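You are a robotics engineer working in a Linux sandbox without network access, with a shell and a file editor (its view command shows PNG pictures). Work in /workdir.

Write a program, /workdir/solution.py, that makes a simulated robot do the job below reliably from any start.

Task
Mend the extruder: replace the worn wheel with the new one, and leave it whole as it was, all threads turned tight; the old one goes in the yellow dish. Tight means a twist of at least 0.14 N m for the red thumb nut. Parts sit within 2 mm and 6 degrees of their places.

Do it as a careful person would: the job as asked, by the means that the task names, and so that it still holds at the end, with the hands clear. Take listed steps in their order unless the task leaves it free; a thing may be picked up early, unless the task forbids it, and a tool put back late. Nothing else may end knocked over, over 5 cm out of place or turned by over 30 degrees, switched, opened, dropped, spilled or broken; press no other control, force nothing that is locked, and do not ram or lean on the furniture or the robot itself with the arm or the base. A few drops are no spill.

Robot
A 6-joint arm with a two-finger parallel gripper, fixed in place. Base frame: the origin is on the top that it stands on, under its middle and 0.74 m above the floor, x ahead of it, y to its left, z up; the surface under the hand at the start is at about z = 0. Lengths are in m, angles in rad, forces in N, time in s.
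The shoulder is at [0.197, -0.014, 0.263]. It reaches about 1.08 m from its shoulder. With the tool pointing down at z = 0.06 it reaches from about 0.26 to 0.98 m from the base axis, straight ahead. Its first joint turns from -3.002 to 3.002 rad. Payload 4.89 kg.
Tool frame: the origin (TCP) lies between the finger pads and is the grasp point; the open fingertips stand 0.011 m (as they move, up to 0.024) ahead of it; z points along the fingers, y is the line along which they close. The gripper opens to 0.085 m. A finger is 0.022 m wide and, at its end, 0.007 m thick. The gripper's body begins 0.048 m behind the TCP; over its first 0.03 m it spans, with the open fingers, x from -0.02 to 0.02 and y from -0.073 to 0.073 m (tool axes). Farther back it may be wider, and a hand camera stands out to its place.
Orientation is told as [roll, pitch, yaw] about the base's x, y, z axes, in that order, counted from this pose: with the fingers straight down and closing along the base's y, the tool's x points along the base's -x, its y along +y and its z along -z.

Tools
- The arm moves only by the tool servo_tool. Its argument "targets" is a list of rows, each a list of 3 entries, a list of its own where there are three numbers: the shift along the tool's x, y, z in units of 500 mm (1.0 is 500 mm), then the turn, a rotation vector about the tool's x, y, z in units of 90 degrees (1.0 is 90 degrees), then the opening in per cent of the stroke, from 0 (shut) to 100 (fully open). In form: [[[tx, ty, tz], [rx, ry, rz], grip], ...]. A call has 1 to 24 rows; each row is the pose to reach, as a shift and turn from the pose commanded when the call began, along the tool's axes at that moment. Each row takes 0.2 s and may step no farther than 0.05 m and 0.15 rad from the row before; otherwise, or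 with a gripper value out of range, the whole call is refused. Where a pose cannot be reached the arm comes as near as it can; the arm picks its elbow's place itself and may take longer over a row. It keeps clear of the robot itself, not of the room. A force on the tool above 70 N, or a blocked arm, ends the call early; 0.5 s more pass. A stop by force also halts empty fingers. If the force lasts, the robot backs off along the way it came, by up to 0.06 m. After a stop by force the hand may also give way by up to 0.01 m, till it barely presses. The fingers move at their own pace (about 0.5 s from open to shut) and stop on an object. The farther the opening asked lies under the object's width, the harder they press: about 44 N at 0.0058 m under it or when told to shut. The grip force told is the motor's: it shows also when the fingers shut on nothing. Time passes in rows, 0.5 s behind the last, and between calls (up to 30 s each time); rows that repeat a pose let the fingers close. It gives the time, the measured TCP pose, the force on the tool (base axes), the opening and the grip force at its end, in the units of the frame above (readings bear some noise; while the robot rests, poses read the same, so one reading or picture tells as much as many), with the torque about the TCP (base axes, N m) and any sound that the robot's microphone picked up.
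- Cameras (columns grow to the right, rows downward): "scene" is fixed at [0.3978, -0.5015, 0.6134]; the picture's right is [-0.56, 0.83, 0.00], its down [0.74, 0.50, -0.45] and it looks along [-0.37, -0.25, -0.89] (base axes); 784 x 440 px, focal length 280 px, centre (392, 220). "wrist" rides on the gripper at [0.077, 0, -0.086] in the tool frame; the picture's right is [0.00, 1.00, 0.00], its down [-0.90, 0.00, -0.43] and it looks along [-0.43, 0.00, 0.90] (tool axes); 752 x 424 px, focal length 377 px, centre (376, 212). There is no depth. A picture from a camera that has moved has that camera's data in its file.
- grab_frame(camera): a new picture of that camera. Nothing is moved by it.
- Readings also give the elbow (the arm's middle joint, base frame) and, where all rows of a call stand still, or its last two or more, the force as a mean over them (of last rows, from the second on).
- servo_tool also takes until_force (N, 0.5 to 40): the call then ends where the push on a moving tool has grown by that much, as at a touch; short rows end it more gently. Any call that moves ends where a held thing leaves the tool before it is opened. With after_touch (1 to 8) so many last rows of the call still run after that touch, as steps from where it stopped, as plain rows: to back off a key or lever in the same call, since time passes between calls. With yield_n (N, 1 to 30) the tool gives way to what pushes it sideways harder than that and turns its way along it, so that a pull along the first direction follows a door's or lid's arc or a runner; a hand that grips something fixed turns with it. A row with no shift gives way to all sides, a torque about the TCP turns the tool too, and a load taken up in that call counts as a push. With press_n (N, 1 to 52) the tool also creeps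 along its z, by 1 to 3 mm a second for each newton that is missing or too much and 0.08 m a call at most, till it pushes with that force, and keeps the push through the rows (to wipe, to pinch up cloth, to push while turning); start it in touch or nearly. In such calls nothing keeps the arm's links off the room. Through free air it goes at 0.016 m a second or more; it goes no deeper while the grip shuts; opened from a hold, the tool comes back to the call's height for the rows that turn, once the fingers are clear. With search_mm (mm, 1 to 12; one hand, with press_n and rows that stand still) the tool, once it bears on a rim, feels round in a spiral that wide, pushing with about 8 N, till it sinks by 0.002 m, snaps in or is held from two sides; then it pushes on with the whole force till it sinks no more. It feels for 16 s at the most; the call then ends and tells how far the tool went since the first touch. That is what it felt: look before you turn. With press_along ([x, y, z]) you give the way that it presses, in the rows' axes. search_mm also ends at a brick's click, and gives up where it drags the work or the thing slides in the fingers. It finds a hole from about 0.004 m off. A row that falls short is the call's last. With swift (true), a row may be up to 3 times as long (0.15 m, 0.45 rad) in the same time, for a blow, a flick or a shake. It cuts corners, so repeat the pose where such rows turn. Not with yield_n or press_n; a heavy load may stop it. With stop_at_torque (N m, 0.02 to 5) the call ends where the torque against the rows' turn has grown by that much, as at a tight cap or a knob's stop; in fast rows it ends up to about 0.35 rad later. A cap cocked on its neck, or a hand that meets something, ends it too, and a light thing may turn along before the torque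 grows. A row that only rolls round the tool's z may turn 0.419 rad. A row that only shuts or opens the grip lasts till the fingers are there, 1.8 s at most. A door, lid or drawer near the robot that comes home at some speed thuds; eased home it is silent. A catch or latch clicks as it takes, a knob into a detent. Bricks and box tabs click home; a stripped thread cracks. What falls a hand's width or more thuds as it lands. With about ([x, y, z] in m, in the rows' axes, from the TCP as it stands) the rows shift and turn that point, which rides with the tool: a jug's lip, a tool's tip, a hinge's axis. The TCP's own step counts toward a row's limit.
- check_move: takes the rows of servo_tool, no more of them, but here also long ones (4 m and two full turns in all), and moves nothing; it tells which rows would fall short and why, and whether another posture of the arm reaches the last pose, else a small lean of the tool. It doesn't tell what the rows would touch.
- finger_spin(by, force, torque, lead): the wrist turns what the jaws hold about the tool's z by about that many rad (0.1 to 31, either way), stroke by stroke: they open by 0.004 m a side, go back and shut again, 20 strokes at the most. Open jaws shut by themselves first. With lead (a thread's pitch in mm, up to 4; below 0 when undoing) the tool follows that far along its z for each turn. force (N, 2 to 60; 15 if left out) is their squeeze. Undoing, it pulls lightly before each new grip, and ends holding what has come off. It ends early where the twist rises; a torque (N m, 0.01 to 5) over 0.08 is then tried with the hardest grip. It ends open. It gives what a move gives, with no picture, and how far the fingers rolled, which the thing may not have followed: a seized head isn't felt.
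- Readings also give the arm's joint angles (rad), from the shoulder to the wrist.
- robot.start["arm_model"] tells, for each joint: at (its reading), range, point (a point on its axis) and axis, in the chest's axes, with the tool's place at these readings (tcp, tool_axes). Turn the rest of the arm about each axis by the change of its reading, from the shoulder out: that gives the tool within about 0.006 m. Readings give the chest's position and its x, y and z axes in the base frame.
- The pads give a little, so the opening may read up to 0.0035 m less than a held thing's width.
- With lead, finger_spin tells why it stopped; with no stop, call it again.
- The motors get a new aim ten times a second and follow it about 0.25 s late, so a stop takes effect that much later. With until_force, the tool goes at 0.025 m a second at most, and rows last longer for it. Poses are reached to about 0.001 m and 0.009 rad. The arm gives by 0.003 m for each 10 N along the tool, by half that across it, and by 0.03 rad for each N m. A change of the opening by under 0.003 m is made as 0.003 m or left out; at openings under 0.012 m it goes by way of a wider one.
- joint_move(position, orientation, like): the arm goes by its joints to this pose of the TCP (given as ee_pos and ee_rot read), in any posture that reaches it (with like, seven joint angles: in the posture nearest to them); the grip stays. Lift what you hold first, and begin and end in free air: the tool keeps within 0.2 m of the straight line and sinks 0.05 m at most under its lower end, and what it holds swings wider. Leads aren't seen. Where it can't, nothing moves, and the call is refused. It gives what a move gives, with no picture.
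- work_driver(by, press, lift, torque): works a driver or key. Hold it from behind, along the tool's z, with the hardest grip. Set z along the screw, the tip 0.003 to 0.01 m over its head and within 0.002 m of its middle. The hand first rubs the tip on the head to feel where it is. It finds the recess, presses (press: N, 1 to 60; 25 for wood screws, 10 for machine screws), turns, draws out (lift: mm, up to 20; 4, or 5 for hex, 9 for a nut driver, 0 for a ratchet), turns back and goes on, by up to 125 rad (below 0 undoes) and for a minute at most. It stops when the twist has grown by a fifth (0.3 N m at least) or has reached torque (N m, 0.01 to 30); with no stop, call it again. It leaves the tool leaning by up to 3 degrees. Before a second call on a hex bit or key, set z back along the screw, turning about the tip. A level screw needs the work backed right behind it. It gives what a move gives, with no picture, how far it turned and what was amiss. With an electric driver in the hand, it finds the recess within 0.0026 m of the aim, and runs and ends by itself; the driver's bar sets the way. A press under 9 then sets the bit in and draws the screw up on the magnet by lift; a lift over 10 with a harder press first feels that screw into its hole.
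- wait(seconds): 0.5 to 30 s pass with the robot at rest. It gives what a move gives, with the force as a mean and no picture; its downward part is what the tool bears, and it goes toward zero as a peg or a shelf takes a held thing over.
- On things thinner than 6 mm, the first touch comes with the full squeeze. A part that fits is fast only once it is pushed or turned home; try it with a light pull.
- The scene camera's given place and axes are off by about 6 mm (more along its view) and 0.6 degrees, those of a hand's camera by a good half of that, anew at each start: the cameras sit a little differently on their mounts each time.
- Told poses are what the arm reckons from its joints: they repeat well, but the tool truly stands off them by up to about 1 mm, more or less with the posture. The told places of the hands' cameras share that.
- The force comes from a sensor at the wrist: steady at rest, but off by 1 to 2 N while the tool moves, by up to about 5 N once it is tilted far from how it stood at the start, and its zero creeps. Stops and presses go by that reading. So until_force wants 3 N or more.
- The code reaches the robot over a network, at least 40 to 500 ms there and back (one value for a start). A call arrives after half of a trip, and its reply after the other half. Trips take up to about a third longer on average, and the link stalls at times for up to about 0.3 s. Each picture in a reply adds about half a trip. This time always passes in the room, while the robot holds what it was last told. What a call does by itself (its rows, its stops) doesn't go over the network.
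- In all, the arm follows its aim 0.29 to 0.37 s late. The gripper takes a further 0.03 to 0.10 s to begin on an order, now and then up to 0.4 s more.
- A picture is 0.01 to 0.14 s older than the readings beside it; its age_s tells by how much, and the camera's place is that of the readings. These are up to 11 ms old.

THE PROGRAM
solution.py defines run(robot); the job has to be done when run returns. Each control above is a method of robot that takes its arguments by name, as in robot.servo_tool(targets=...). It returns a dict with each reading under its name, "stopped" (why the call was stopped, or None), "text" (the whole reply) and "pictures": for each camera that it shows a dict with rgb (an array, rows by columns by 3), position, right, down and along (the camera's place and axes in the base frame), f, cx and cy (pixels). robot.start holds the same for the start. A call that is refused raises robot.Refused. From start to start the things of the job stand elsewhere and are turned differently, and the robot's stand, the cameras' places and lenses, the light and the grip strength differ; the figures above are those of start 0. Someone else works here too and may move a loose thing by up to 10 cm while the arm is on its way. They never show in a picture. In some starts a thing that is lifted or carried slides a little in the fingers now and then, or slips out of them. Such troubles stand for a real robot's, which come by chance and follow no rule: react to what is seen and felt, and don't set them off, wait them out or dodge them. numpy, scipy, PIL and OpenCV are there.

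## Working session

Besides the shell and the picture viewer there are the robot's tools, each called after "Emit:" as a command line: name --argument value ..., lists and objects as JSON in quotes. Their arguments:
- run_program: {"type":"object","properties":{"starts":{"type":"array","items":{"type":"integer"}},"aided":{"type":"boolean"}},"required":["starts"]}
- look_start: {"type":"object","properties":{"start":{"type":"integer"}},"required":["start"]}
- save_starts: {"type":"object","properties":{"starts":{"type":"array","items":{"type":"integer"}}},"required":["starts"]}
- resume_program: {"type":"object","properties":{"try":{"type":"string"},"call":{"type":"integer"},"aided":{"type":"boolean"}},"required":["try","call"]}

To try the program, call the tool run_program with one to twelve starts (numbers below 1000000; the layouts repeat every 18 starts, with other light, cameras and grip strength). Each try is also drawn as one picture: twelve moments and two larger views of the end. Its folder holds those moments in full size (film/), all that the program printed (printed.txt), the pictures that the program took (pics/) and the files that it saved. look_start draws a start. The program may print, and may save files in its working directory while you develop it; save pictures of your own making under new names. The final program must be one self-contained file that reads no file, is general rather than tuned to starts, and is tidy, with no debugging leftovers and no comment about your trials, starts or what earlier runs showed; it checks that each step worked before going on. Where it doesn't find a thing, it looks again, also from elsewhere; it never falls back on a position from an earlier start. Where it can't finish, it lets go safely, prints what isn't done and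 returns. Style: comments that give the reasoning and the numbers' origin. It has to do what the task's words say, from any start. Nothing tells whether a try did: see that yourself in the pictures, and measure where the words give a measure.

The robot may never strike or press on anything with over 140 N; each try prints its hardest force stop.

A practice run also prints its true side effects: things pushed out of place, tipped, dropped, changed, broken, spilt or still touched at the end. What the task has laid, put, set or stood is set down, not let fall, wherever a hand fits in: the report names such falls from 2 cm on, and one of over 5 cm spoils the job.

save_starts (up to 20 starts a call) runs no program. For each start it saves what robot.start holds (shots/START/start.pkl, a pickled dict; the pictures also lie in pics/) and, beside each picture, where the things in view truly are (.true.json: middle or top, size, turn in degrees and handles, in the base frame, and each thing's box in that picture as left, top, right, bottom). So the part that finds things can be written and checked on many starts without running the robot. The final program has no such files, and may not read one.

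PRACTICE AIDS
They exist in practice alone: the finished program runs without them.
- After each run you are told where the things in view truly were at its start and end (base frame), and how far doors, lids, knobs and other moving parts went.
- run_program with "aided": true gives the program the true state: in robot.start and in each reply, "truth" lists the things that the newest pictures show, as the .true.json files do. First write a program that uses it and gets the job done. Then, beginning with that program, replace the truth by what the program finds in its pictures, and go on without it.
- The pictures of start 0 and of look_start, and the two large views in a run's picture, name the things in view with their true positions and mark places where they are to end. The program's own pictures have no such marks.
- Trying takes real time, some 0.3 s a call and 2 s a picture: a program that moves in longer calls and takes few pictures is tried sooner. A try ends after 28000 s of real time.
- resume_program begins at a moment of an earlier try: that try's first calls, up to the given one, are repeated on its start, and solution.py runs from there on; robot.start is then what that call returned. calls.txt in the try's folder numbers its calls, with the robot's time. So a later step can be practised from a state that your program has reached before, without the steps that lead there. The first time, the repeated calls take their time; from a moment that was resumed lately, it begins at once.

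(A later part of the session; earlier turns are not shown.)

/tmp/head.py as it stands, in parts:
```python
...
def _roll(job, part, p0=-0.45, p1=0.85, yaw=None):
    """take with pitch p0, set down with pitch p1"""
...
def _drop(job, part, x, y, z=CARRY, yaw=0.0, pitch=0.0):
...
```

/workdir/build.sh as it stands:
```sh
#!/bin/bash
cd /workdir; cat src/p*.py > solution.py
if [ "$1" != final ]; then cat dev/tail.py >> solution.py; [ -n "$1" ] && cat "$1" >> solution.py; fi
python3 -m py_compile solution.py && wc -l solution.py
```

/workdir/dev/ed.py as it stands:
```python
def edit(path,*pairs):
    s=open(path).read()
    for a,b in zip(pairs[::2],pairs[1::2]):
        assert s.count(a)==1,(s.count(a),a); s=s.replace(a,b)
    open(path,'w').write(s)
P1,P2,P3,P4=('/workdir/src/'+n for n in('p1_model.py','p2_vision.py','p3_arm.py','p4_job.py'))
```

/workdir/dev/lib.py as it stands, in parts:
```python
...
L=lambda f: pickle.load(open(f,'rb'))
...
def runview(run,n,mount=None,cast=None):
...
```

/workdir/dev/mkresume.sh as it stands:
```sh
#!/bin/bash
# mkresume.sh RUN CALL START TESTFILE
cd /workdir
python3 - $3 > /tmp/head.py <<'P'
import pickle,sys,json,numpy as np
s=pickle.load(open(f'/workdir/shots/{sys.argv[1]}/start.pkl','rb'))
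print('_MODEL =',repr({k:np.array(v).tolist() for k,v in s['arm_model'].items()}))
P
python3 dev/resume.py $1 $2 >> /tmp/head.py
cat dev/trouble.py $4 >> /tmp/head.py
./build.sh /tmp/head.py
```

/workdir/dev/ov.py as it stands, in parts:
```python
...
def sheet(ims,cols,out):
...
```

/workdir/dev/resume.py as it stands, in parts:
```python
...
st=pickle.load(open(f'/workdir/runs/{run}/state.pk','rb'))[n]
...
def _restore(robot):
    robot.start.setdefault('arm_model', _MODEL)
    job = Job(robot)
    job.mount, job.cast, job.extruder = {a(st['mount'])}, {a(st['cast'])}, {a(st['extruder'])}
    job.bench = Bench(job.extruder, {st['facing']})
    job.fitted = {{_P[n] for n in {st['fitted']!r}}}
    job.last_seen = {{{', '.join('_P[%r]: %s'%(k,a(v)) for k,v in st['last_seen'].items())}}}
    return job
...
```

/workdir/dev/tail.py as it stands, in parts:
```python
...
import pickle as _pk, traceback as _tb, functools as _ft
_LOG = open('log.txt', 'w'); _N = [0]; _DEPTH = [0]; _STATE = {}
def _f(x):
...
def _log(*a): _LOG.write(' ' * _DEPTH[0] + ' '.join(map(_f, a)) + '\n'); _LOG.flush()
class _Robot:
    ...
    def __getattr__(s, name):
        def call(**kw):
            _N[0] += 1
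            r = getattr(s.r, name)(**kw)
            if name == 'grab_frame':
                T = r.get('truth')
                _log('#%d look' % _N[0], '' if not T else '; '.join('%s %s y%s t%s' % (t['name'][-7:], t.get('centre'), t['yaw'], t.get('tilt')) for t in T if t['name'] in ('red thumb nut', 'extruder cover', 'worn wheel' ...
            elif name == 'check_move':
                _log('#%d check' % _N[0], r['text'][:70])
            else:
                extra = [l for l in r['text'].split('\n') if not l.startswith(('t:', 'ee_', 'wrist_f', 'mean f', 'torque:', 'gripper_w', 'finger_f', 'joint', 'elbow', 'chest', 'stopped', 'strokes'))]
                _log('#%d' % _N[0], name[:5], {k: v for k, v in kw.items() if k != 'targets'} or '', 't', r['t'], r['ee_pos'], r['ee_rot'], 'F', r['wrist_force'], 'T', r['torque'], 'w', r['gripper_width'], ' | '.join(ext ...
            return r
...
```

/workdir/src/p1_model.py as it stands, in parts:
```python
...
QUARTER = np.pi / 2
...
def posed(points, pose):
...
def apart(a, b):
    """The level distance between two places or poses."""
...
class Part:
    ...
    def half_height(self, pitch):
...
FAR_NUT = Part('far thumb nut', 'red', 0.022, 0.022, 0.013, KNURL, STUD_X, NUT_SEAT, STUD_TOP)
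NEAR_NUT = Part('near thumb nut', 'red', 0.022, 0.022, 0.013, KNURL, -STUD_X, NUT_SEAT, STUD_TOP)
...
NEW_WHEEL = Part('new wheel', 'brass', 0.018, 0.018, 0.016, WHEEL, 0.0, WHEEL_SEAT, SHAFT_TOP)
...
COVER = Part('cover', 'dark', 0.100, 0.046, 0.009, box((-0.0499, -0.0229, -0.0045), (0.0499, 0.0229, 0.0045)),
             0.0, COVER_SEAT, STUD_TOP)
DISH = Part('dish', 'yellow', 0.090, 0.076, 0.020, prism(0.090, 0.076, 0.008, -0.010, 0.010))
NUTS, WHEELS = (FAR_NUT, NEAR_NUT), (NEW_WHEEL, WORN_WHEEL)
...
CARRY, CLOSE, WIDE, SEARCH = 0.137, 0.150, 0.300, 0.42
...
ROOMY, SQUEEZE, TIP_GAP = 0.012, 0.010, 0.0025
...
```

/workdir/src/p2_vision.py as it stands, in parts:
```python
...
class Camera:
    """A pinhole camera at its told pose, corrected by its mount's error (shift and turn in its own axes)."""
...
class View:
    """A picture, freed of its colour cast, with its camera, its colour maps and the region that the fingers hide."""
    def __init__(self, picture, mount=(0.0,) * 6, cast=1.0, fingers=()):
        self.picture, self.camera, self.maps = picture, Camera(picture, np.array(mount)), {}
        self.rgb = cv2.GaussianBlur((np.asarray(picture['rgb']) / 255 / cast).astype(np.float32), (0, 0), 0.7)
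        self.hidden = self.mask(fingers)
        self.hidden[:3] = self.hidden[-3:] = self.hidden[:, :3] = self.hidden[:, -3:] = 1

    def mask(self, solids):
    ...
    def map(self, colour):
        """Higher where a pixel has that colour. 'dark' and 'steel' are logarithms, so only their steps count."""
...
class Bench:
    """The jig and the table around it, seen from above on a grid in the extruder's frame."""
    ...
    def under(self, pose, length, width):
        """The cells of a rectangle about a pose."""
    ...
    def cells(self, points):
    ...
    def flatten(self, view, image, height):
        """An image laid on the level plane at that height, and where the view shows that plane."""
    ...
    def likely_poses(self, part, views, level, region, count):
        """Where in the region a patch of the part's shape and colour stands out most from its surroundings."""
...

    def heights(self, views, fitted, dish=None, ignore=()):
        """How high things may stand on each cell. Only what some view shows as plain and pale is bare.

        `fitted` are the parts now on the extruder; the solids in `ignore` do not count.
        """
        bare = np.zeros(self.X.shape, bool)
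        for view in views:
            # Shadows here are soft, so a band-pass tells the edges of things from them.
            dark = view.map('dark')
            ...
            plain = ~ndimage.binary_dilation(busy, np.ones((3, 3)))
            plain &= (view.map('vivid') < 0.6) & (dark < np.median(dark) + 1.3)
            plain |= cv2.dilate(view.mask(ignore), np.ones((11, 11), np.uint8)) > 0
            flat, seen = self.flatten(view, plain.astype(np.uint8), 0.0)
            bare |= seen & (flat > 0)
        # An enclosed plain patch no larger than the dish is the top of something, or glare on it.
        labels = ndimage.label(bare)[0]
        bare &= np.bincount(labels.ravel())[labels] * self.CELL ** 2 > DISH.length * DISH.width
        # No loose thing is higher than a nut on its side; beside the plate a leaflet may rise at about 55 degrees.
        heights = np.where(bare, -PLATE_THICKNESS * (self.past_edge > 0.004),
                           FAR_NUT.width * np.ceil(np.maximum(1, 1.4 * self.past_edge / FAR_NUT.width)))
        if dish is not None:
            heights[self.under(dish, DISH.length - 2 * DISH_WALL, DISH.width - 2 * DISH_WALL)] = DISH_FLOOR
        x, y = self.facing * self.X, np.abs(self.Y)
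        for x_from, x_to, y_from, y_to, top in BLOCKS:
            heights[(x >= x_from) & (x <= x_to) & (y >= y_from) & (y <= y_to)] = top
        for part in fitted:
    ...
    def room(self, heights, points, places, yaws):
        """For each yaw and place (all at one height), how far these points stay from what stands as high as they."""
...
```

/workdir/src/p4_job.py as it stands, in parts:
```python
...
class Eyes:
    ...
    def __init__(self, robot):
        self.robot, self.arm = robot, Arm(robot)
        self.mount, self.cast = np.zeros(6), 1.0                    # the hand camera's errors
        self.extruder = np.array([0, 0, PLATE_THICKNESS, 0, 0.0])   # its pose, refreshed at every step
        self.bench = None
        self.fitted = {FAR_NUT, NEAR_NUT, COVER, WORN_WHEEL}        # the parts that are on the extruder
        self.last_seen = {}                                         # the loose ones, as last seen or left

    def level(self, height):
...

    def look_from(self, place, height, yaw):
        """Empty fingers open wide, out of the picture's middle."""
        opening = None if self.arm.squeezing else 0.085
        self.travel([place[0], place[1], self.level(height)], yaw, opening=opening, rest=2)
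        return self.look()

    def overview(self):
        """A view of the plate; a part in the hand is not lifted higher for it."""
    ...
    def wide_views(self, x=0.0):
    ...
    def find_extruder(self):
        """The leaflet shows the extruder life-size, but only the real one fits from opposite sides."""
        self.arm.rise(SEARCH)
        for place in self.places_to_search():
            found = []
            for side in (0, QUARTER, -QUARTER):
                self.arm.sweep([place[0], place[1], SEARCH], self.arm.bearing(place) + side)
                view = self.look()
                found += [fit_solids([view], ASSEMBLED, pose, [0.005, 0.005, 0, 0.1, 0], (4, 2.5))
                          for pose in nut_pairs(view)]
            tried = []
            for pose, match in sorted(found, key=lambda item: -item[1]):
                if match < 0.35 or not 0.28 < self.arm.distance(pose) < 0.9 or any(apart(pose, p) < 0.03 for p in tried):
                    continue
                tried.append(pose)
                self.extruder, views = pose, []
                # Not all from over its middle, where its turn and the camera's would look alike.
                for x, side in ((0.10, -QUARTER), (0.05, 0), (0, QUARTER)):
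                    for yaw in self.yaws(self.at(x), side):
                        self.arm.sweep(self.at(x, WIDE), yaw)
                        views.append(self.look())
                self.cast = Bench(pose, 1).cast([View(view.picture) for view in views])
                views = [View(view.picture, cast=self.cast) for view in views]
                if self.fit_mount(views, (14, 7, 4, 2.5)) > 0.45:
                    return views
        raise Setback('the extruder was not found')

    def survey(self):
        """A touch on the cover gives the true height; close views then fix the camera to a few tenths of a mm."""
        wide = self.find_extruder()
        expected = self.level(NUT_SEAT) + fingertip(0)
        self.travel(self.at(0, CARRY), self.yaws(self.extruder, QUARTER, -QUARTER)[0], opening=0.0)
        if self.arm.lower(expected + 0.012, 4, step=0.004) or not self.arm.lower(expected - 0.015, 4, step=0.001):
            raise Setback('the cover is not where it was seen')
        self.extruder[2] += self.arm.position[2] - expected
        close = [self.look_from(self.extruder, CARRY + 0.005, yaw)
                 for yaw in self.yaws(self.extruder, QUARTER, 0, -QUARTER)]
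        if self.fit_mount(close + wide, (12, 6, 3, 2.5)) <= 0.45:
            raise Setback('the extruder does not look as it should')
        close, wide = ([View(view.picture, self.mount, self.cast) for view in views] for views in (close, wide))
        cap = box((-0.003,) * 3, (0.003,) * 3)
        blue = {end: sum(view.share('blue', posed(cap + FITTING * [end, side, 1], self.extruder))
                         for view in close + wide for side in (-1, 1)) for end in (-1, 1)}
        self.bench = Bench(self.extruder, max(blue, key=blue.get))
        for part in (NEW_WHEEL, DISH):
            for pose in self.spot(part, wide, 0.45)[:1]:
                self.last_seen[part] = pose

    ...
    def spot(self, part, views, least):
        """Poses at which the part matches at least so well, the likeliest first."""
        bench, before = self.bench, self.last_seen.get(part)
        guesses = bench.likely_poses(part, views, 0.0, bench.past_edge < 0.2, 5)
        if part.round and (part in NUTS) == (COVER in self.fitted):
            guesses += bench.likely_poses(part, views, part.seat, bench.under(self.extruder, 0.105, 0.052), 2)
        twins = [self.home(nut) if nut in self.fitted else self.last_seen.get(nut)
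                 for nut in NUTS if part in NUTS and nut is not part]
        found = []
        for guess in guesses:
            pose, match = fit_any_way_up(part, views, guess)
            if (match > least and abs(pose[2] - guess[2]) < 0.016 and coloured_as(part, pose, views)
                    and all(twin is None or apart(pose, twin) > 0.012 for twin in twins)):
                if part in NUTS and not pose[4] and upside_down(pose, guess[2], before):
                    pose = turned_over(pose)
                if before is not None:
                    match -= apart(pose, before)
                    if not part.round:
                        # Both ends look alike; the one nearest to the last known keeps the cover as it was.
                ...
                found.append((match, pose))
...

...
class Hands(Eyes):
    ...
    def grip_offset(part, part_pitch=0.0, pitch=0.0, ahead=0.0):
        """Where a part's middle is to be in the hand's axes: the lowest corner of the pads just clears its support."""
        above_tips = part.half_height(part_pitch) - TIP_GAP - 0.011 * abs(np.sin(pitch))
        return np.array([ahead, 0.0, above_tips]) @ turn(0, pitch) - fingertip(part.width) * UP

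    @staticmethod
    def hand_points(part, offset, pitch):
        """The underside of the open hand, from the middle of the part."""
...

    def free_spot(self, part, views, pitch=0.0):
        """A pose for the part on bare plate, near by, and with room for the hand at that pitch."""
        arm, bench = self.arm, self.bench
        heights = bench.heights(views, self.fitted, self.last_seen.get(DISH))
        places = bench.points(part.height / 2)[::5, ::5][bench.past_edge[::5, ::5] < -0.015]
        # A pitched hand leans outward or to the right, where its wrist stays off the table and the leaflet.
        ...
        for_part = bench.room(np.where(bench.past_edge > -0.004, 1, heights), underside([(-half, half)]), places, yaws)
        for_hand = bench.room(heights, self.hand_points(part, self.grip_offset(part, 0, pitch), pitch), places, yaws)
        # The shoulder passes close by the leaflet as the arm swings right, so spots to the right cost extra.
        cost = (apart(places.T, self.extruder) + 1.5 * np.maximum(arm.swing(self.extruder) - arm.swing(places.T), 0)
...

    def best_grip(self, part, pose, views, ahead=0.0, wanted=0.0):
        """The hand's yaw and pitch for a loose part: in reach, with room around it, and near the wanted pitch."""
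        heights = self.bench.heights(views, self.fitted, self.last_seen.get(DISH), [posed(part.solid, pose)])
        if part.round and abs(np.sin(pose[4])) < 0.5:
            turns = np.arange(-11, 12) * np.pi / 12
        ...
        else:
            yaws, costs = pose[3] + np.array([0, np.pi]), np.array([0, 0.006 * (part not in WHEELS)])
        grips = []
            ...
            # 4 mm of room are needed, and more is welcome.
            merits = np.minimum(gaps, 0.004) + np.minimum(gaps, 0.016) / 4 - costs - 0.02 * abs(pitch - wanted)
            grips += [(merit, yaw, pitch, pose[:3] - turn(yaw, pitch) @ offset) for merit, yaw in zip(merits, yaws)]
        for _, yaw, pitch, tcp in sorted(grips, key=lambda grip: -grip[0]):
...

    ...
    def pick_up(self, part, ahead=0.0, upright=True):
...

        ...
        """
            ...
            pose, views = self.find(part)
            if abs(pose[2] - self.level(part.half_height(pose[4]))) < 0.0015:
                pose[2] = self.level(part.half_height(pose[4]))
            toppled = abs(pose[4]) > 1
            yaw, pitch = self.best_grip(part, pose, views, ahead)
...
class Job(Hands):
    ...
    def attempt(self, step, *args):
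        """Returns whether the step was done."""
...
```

```bash
cd /workdir && python3 - <<'E'
exec(open('/workdir/dev/ed.py').read())
s=open(P2).read()
a=s.index('    def heights(self'); b=s.index('        # No loose thing is higher')
s=s[:a]+'''    def bare(self, views, ignore=()):
        """The cells that some view shows as plain and pale. The solids in `ignore` do not count."""
        bare = np.zeros(self.X.shape, bool)
        for view in views:
            # Shadows here are soft, so a band-pass tells the edges of things from them.
            dark = view.map('dark')
            busy = np.abs(cv2.GaussianBlur(dark, (0, 0), 1) - cv2.GaussianBlur(dark, (0, 0), 2.5)) > 0.035
            plain = ~ndimage.binary_dilation(busy, np.ones((3, 3)))
            plain &= (view.map('vivid') < 0.6) & (dark < np.median(dark) + 1.3)
            plain |= cv2.dilate(view.mask(ignore), np.ones((11, 11), np.uint8)) > 0
            flat, seen = self.flatten(view, plain.astype(np.uint8), 0.0)
            bare |= seen & (flat > 0)
        # An enclosed plain patch no larger than the dish is the top of something, or glare on it.
        labels = ndimage.label(bare)[0]
        return bare & (np.bincount(labels.ravel())[labels] * self.CELL ** 2 > DISH.length * DISH.width)

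    def open_table(self, views):
        """Where parts may lie: not on whatever is large beside the plate, such as the leaflet with its printed parts."""
        crowded = cv2.morphologyEx((~self.bare(views)).astype(np.uint8), cv2.MORPH_OPEN, np.ones((25, 25), np.uint8))
        return (self.past_edge < 0) | ((self.past_edge < 0.2) & (crowded == 0))

    def heights(self, views, fitted, dish=None, ignore=()):
        """How high things may stand on each cell; `fitted` are the parts now on the extruder."""
        bare = self.bare(views, ignore)
'''+s[b:]
open(P2,'w').write(s)
edit(P4,'''        self.bench = None
''','''        self.bench, self.open_table = None, None
''','''        self.bench = Bench(self.extruder, max(blue, key=blue.get))
''','''        self.bench = Bench(self.extruder, max(blue, key=blue.get))
        self.open_table = self.bench.open_table(wide)
''','bench.likely_poses(part, views, 0.0, bench.past_edge < 0.2, 5)','bench.likely_poses(part, views, 0.0, self.open_table, 5)',
'''        above_tips = part.half_height(part_pitch) - TIP_GAP - 0.011 * abs(np.sin(pitch))
''','''        above_tips = part.half_height(part_pitch) - TIP_GAP - 0.011 * abs(np.sin(pitch))
        # Pitched pads hold a standing part well only toward that corner.
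        ahead += 0.011 * pitch * abs(np.cos(part_pitch))
''','''        heights = self.bench.heights(views, self.fitted, self.last_seen.get(DISH), [posed(part.solid, pose)])
        if part.round and''','''        heights = self.heights(views, [posed(part.solid, pose)])
        if part.round and''','''np.array([0, 0.006 * (part not in WHEELS)])''','''np.array([0, 0.008 * (part not in WHEELS)])''',
'''            merits = np.minimum(gaps, 0.004) + np.minimum(gaps, 0.016) / 4 - costs - 0.02 * abs(pitch - wanted)
''','''            merits = (np.minimum(gaps, 0.004) + np.minimum(gaps, 0.016) / 4
                      - costs - 0.009 * abs(pitch - wanted) - 0.003 * (pitch > 0))
''','''        heights = bench.heights(views, self.fitted, self.last_seen.get(DISH))
''','''        heights = self.heights(views)
''','''    def free_spot(self, part''','''    def heights(self, views, ignore=()):
        return self.bench.heights(views, self.fitted, self.last_seen.get(DISH), ignore)

    def free_spot(self, part''','''            if abs(pose[2] - self.level(part.half_height(pose[4]))) < 0.0015:
                pose[2] = self.level(part.half_height(pose[4]))
''','''            # The height of what it lies on is known better than pictures tell its own.
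            support = self.heights(views, [posed(part.solid, pose)])[self.bench.cells(pose[:3])]
            if abs(pose[2] - self.level(support + part.half_height(pose[4]))) < 0.003:
                pose[2] = self.level(support + part.half_height(pose[4]))
''')
edit('/workdir/dev/tail.py','''                _log('#%d look' % _N[0],''','''                for t in T or ():
                    if 'leaflet' in t['name'] and apart(t['centre'], _LEAF[0]) > 0.002: _LEAF[0] = t['centre']; _log('LEAFLET', t['centre'])
                _log('#%d look' % _N[0],''','_STATE = {}','_STATE = {}; _LEAF = [(9, 9)]')
edit('/workdir/dev/resume.py','''    job.fitted =''','''    job.open_table = job.bench.open_table(job.wide_views())
    job.fitted =''')
E
cat > /tmp/a.py <<'E'
exec(open('/workdir/dev/lib.py').read())
import re
ims=[]
for R in ['020_start9','020_start15']+['016_start%d'%i for i in (0,1,5,16,17)]+['015_start2','015_start6']:
    S=L(f'runs/{R}/state.pk'); ns=sorted(S)
    first=next(n for n in ns if S[n].get('facing')); st=S[first]
    wide=[n for n in ns if n<first and abs(S[n]['reply']['ee_pos'][2]-0.31)<0.02]
    b=Bench(st['extruder'],st['facing'])
    cast=b.cast([runview(R,n,st['mount'],1.0) for n in wide])
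    vs=[View(runview(R,n).picture,st['mount'],cast) for n in wide]
    o=b.open_table(vs)
    flat=np.zeros(b.X.shape+(3,))
    for v in vs:
        f,s=b.flatten(v,v.rgb,0.0); flat[s]=f[s]
    flat[~o]=flat[~o]*0.6+[0.3,0,0.3]
    ims.append(np.ascontiguousarray((np.clip(flat,0,1)*255).astype(np.uint8).transpose(1,0,2)[::-1]))
sheet(ims,3,'pics/n1.png')
E
python3 /tmp/a.py
```

```text
Traceback (most recent call last):
  File "/tmp/a.py", line 8, in <module>
    b=Bench(st['extruder'],st['facing'])
  File "sol", line 400, in __init__
AttributeError: 'NoneType' object has no attribute 'copy'
```

View /workdir/pics/n1.png

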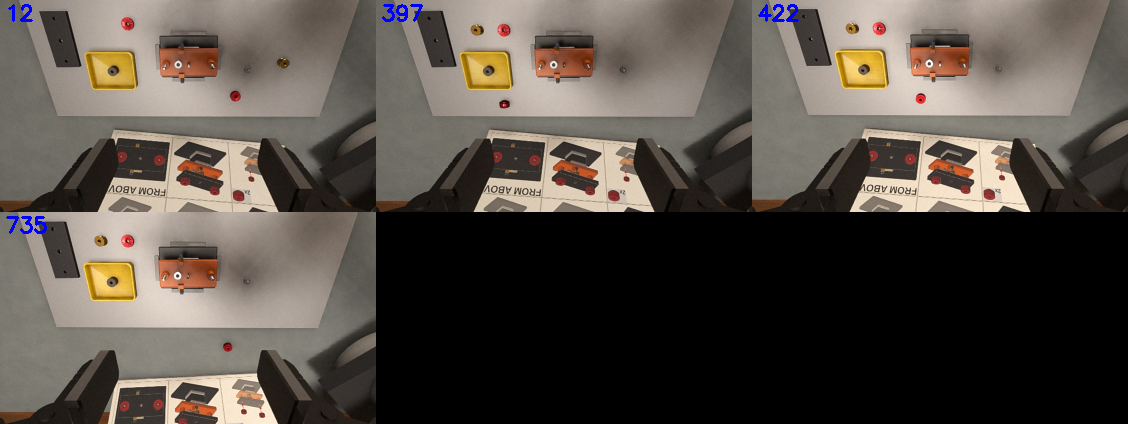

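```bash
cd /workdir && sed -i "s/if S\[n\].get('facing'))/if S[n].get('facing') and S[n]['extruder'] is not None)/" /tmp/a.py && python3 /tmp/a.py
```

```text
Traceback (most recent call last):
  File "/tmp/a.py", line 9, in <module>
    cast=b.cast([runview(R,n,st['mount'],1.0) for n in wide])
  File "sol", line 428, in cast
ValueError: need at least one array to concatenate
```

```bash
cd /workdir && sed -i "s/    wide=\[n for n in ns.*/    wide=[n for n in ns[:ns.index(first)+1] if 0.27<S[n]['reply']['ee_pos'][2]<0.35 and n>3]; print(R,wide)\n    if not wide: continue/" /tmp/a.py && python3 /tmp/a.py
```

```text
020_start9 [14, 16, 18, 31]
020_start15 [13, 15, 17, 30]
016_start0 [13]
016_start1 [14]
016_start5 [14]
016_start16 [13]
016_start17 [14]
015_start2 [14]
015_start6 [13]
```

View /workdir/pics/n1.png

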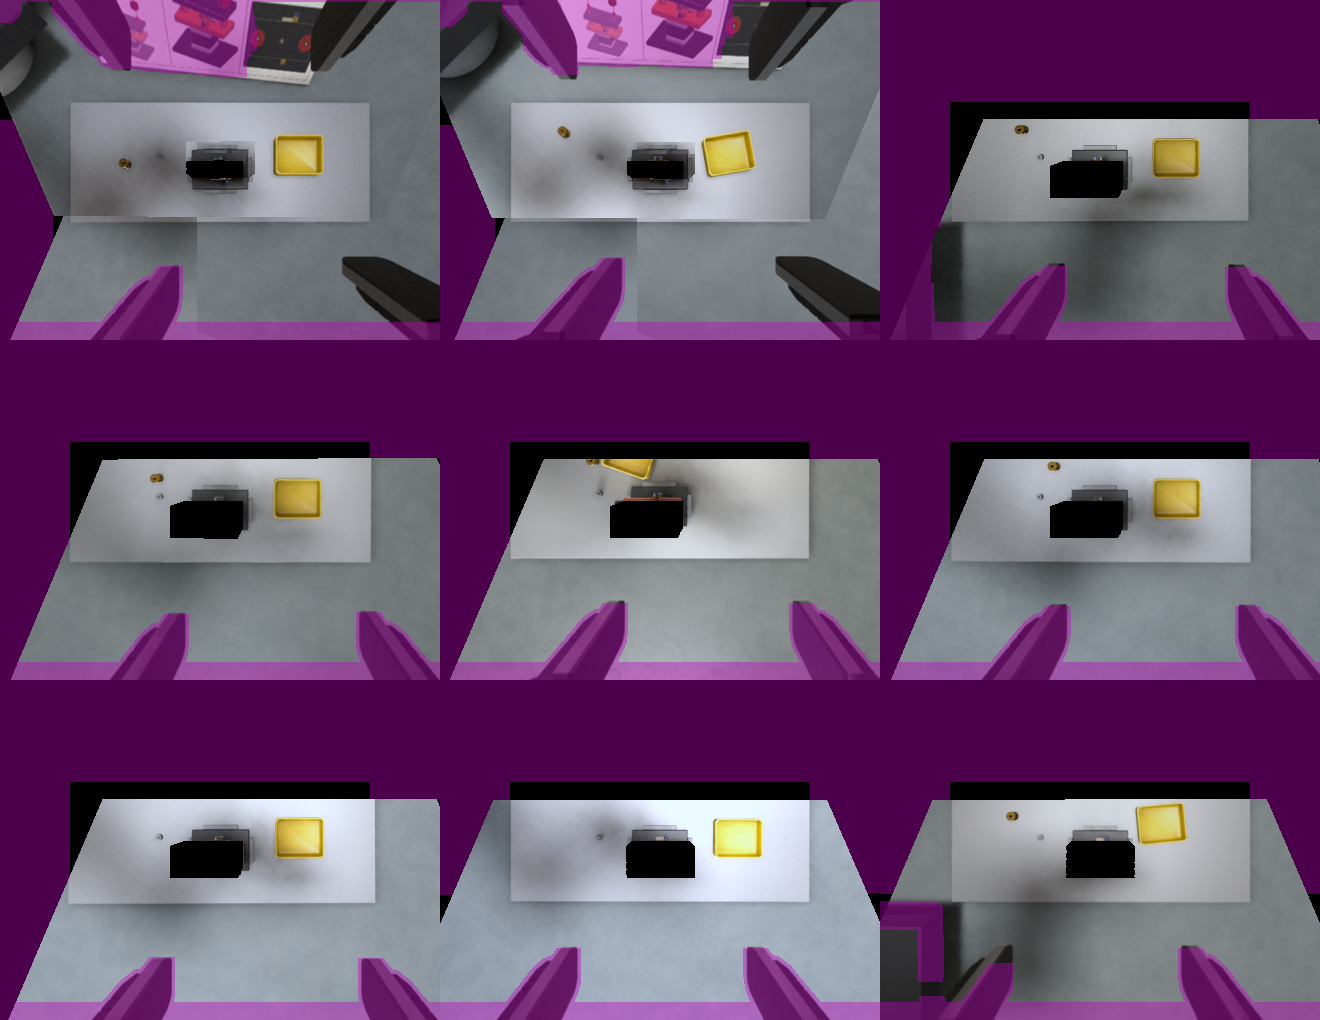

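```bash
cd /workdir && python3 - <<'E'
exec(open('/workdir/dev/ed.py').read())
edit(P2,'''        """Where parts may lie: not on whatever is large beside the plate, such as the leaflet with its printed parts."""
        crowded = cv2.morphologyEx((~self.bare(views)).astype(np.uint8), cv2.MORPH_OPEN, np.ones((25, 25), np.uint8))
        return (self.past_edge < 0) | ((self.past_edge < 0.2) & (crowded == 0))
''','''        """Where parts may lie: around the plate, up to the foot of the leaflet, which shows them in print."""
        seen = np.any([self.flatten(view, view.hidden, 0.0)[1] for view in views], axis=0)
        beside = seen & ~self.bare(views) & (self.past_edge > 0) & (np.abs(self.X) < 0.15)
        large = self.Y[ndimage.binary_opening(beside, np.ones((25, 25)))]
        left, right = large[large > 0].min(initial=1), large[large < 0].max(initial=-1)
        return (self.past_edge < 0.2) & (self.Y < left + 0.02) & (self.Y > right - 0.02)
''','''        self.picture, self.camera, self.maps = picture, Camera(picture, np.array(mount)), {}
''','''        self.picture, self.fingers, self.camera, self.maps = picture, fingers, Camera(picture, np.array(mount)), {}
''')
edit(P4,'''        close, wide = ([View(view.picture, self.mount, self.cast) for view in views] for views in (close, wide))
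''','''        close, wide = self.corrected(close), self.corrected(wide)
''','''                self.cast = Bench(pose, 1).cast([View(view.picture) for view in views])
                views = [View(view.picture, cast=self.cast) for view in views]
''','''                self.cast = self.cast * Bench(pose, 1).cast(views)
                views = self.corrected(views)
''','''    def look_from(self''','''    def corrected(self, views):
        return [View(view.picture, self.mount, self.cast, view.fingers) for view in views]

    def look_from(self''')
E
sed -i "s/vs=\[View(runview(R,n).picture,st\['mount'\],cast) for n in wide\]/vs=[runview(R,n,st['mount'],cast) for n in wide[:3]]/; s/^for R in .*/for R in ['020_start9','020_start15']:/" /tmp/a.py; echo "print([(b.Y[o].min(),b.Y[o].max())])" >> /tmp/a.py; python3 /tmp/a.py
cat > dev/f1.py <<'E'
@_test
def run(job):
    _roll(job, FAR_NUT, yaw=job.extruder[3] - QUARTER); _roll(job, FAR_NUT); job.last_seen[FAR_NUT][4] = 1
    print('nut upside down', job.attempt(_repark, job, FAR_NUT))
    for part, x, y, yaw, pitch in ((NEW_WHEEL, 0.0, 0.0, 0, 0.2), (NEAR_NUT, 0.02, 0.01, 1.57, 0), (NEW_WHEEL, -0.09, -0.06, -1.57, 0.3), (FAR_NUT, 0.09, 0.03, 0, 0.3), (COVER, 0.03, 0.01, 0.4, 0)):
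        _drop(job, part, x, y, CARRY, yaw, pitch)
        print('drop', part.name, job.attempt(_repark, job, part))
    job.overview()
E
echo "TRIES = 3" >> dev/f1.py; dev/mkresume.sh 020_start9 131 9 dev/f1.py
```

```text
020_start9 [14, 16, 18, 31]
020_start15 [13, 15, 17, 30]
[(np.float64(-0.304), np.float64(0.22000000000000047))]
1360 solution.py
```

Emit:
resume_program --try "020_start9" --call 131 --aided true

```text
start 9: the program ran to its end; ended at 2407 s after 762 calls; force stops 0; side effects: none; picture: runs/025_start9/film.png
truly, at the start (base frame, m): new wheel middle [0.385, 0.045, 0.017], turned 18.0 degrees; extruder cover middle [0.523, 0.17, 0.087], turned 45.0 degrees; red thumb nut middle [0.496, 0.143, 0.098], turned 45.0 degrees; red thumb nut middle [0.55, 0.197, 0.098], turned 45.0 degrees; feed scrap top [0.612, 0.294, 0.013], turned 45.0 degrees; extruder middle [0.523, 0.17, 0.056], turned 45.0 degrees; repair jig plate middle [0.513, 0.18, 0.01], turned 45.0 degrees; yellow dish middle [0.612, 0.294, 0.02], turned 45.0 degrees
truly, at the end (base frame, m): new wheel middle [0.672, 0.248, 0.017], turned 172.0 degrees; extruder cover middle [0.361, 0.105, 0.014], turned -134.0 degrees; red thumb nut middle [0.629, 0.204, 0.016], turned -37.0 degrees; red thumb nut middle [0.552, 0.34, 0.016], turned 97.0 degrees; worn wheel middle [0.611, 0.293, 0.021], turned 45.0 degrees; feed scrap top [0.612, 0.294, 0.013], turned 45.0 degrees; extruder middle [0.523, 0.169, 0.056], turned 45.0 degrees; repair jig plate middle [0.513, 0.18, 0.01], turned 45.0 degrees; yellow dish middle [0.612, 0.294, 0.02], turned 45.0 degrees; extruder leaflet middle [0.303, 0.361, 0.133], turned 39.0 degrees
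Setback: the far thumb nut does not stay upright.
Setback: the far thumb nut does not stay upright.
Setback: the far thumb nut does not stay upright.
nut upside down False
drop new wheel True
drop near thumb nut True
drop new wheel True
drop far thumb nut True
drop cover True
```

```bash
cd /workdir; grep -n "^> TROUBLE\|^<!" runs/025_start9/log.txt | cut -c1-50 | tr '\n' ';'; echo; dev/lt.sh 025_start9 75 330 'nut \[(?!0.643, 0.205)' 200 | grep -v "fit \|until_force.: 5\|put_down\|follow_sl\|best_grip" | sed 's/umb nut//g; s/far nut//' | cut -c1-130 | head -70
```

```text
8:> TROUBLE roll far thumb nut;41:> TROUBLE roll far thumb nut;309:<! pick_up Setback('the far thumb nut does not;539:<! pick_up Setback('the far thumb nut does not;771:<! pick_up Setback('the far thumb nut does not;772:> TROUBLE drop new wheel 0.0000 0.0000 0.1370;843:> TROUBLE drop near thumb nut 0.0200 0.0100 0.;928:> TROUBLE drop new wheel -0.0900 -0.0600 0.137;1058:> TROUBLE drop far thumb nut 0.0900 0.0300 0.;1271:> TROUBLE drop cover 0.0300 0.0100 0.1370;
> pick_up  0.0000
 #53 look  [0.517, 0.277, 0.016] y158.0 t180
 < spot ([0.517 0.2769 0.0169 0.7923 -3.1416])
 < free_spot [0.4798 0.2538 0.0161 0.7923]
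 > grasp  [0.517 0.2769 0.0161 0.7923 -3.1416] -2.0875 -0.45 0.0000
 #70 look  [0.517, 0.276, 0.016] y158.0 t180
 in_hand [-0.0056 -0.0001 -0.0229 0.0 -2.6916] 0.7888
 #75 look  [0.48, 0.254, 0.05] y-43.0 t106
 in_hand [-0.0052 -0.0001 -0.0202 0.0 -2.6764] 0.8491
 #77 servo {'until_force': 4} t 835.8 (0.4931, 0.2676, 0.034) (0.003, 0.85, 0.794) F (0.3, -1.7, 4.2) w 0.0215 STOP touch
 #81 look  [0.483, 0.253, 0.019] y-45.0 t90
 < spot ([0.4827 0.2536 0.0198 0.7954 -1.5708])
 < free_spot [0.5149 0.2894 0.0161 0.7923]
 > grasp  [0.4827 0.2536 0.0206 0.7954 -1.5708] 3.937 -0.45 0.0000
 in_hand [0.0002 -0.0002 -0.0208 0.0 -4.2624] 0.5000
 #102 look  [0.515, 0.29, 0.047] y157.0 t164
 in_hand [0.001 0.0001 -0.0197 0.0 -4.2246] 0.8229
 #104 servo {'until_force': 4} t 901.2 (0.5248, 0.2991, 0.0341) (0.002, 0.848, 0.792) F (0.4, -1.8, 3.9) w 0.0203 STOP touch
 #108 look  [0.515, 0.289, 0.016] y158.0 t180
 < spot ([0.5155 0.2893 0.0172 0.7923 -3.1416])
 < free_spot [0.4798 0.2538 0.0161 0.7923]
 > grasp  [0.5155 0.2893 0.0161 0.7923 -3.1416] 0.5305 -0.45 0.0000
 #127 look  [0.516, 0.289, 0.016] y158.0 t180
 in_hand [-0.0063 0.0002 -0.0229 0.0 -2.6916] 0.8750
 #131 look  [0.48, 0.253, 0.05] y147.0 t105
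 in_hand [-0.0059 -0.0002 -0.0213 0.0 -2.6788] 0.8704
 #133 servo {'until_force': 4} t 965.8 (0.4941, 0.2682, 0.034) (-0.002, 0.848, 0.794) F (0.0, -1.7, 4.3) w 0.0215 STOP touch
 #137 look  [0.48, 0.257, 0.019] y138.0 t90
 < spot ([0.4798 0.2567 0.0197 0.8228 -1.5708])
 < free_spot [0.5149 0.2894 0.0161 0.7923]
 > grasp  [0.4798 0.2567 0.0206 0.8228 -1.5708] 3.9644 -0.45 0.0000
 in_hand [0.0006 -0.0002 -0.0208 0.0 -4.2624] 0.5033
 #158 look  [0.515, 0.289, 0.047] y-23.0 t164
 in_hand [0.0015 -0.0004 -0.0198 0.0 -4.3006] 0.8559
 #160 servo {'until_force': 4} t 1031.4 (0.5248, 0.2996, 0.0344) (-0.003, 0.85, 0.789) F (-0.3, -1.6, 3.9) w 0.0203 STOP touch
 #164 look  [0.516, 0.29, 0.016] y-23.0 t180
 < spot ([0.5156 0.2898 0.0167 0.7923 -3.1416])
 < free_spot [0.4798 0.2538 0.0161 0.7923]
 > grasp  [0.5156 0.2898 0.0161 0.7923 -3.1416] 0.5305 -0.45 0.0000
 #180 look  [0.516, 0.289, 0.016] y-23.0 t180
 in_hand [-0.0059 -0.0003 -0.0225 0.0 -2.6916] 0.8429
 #184 look  [0.48, 0.254, 0.05] y-33.0 t106
 in_hand [-0.0055 0.0 -0.0213 0.0 -2.6799] 0.8421
 #186 servo {'until_force': 4} t 1091.3 (0.494, 0.2685, 0.0341) (0.0, 0.847, 0.792) F (0.2, -0.9, 4.0) w 0.0215 STOP touch
<! pick_up Setback('the  does not stay upright')
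> pick_up  0.0000
 #190 look  [0.48, 0.258, 0.019] y-42.0 t90
 < spot ([0.4799 0.2578 0.0191 0.8403 -1.5708])
```

```bash
cd /workdir && python3 - <<'E'
exec(open('/workdir/dev/ed.py').read())
edit(P4,'''        for_hand = bench.room(heights, self.hand_points(part, self.grip_offset(part, 0, pitch), pitch), places, yaws)
''','''        for_hand = np.min([bench.room(heights, self.hand_points(part, self.grip_offset(part, 0, lean), lean), places, yaws)
                           for lean in {0.0, pitch}], axis=0)
''','''near by, and with room for the hand at that pitch."""''','''near by, with room for the hand both level and at that pitch."""''')
E
dev/lt.sh 025_start9 772 927 'w wheel|nut \[0.[3-5]' 170 | grep "TROUB\|spot (\|grasp\|LEAF\|STOP st" | cut -c1-150; dev/lt.sh 025_start9 928 1400 'w wheel|cover' 170 | grep "TROUB\|spot (\|grasp\|LEAF\|STOP st" | cut -c1-130
```

```text
> TROUBLE drop new wheel 0.0 0.0 0.1370
 < spot ([0.3847 0.0454 0.017 0.7923])
 > grasp new wheel [0.3847 0.0454 0.0176 0.7923] 0.7923 0.0 0.0000
 < spot ([0.5152 0.1492 0.0727 0.7923])
 > grasp new wheel [0.5152 0.1492 0.0731 0.7923] 0.2687 0.0 0.0070
> TROUBLE drop near nut 0.02 0.01 0.1370
 < spot ([0.6432 0.2054 0.0157 0.7923])
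 > grasp near nut [0.6432 0.2054 0.0161 0.7923] 1.5777 0.0 0.0000
 < spot ()
 < spot ([0.4965 0.2632 0.0153 0.7923])
 < spot ([0.4962 0.2628 0.016 0.7923])
 > grasp near nut [0.4962 0.2628 0.0161 0.7923] 0.7923 0.0 0.0000
> TROUBLE drop new wheel -0.09 -0.06 0.1370
 < spot ([0.6711 0.2477 0.017 0.7923])
 > grasp new wheel [0.6711 0.2477 0.0176 0.7923] -0.5167 0.0 0.0000
 < spot ([0.3633 0.1209 0.016 -0.1517 -1.5708])
 < spot ([0.3632 0.1195 0.0177 2.9955 -1.5708])
 > grasp new wheel [0.3632 0.1195 0.0186 2.9955 -1.5708] 6.1371 0.0 0.0000
 < spot ([0.5201 0.2804 0.0163 0.7923])
 > grasp new wheel [0.5201 0.2804 0.0176 0.7923] 0.5305 0.0 0.0070
> TROUBLE drop far nut 0.09 0.03 0.1370
 < spot ([0.4822 0.2532 0.0196 0.6308 -1.5708])
 > grasp far nut [0.4822 0.2532 0.0206 0.6308 -1.5708] 0.6308 -0.45 0.0000
 < spot ([0.5161 0.2762 0.0155 0.7923])
 > grasp far nut [0.5161 0.2762 0.0161 0.7923] -0.7785 0.0 0.0000
 < spot ([0.4896 0.2549 0.0168 0.7923 -3.1416])
 < spot ([0.4897 0.2545 0.0172 0.7923 -3.1416])
 > grasp far nut [0.4897 0.2545 0.0161 0.7923 -3.1416] -2.0875 -0.45 0.0000
 < spot ([0.5137 0.2791 0.0197 0.7818 -1.5708])
 > grasp far nut [0.5137 0.2791 0.0206 0.7818 -1.5708] 0.7818 0.0 0.0000
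 < spot ([0.484 0.2583 0.0157 0.7923])
 > grasp far nut [0.484 0.2583 0.0161 0.7923] 1.0541 0.0 0.0000
> TROUBLE drop cover 0.03 0.01 0.1370
 < spot ([0.7145 0.318 0.0136 2.3677])
 > grasp cover [0.7145 0.318 0.0141 2.3677] 2.3677 0.0 0.0000
 < spot ([0.5196 0.3115 0.0135 1.6516])
 < spot ([0.5195 0.3116 0.0137 1.652], [0.5143 0.1848 0.0167 0.7905], [0.5523 0.1849 0.0177 2.3528])
 > grasp cover [0.5195 0.3116 0.0141 1.652] 1.652 0.0 0.0000
```

```bash
cd /workdir && python3 - <<'E'
exec(open('/workdir/dev/ed.py').read())
edit(P4,'''        guesses = bench.likely_poses(part, views, 0.0, self.open_table, 5)
''','''        # The extruder's own dark foot and motor are ruled out, as far as the part could not lie there.
        taken = bench.under(self.extruder, 0.085 + part.width * 1.5, 0.025 + part.width * 2)
        guesses = bench.likely_poses(part, views, 0.0, self.open_table & ~taken, 5)
''')
edit(P4,'0.085 + part.width * 1.5, 0.025 + part.width * 2)','*((0.10, 0.046) if part.round else (0.15, 0.12)))')
E
./build.sh
```

```text
1317 solution.py
```

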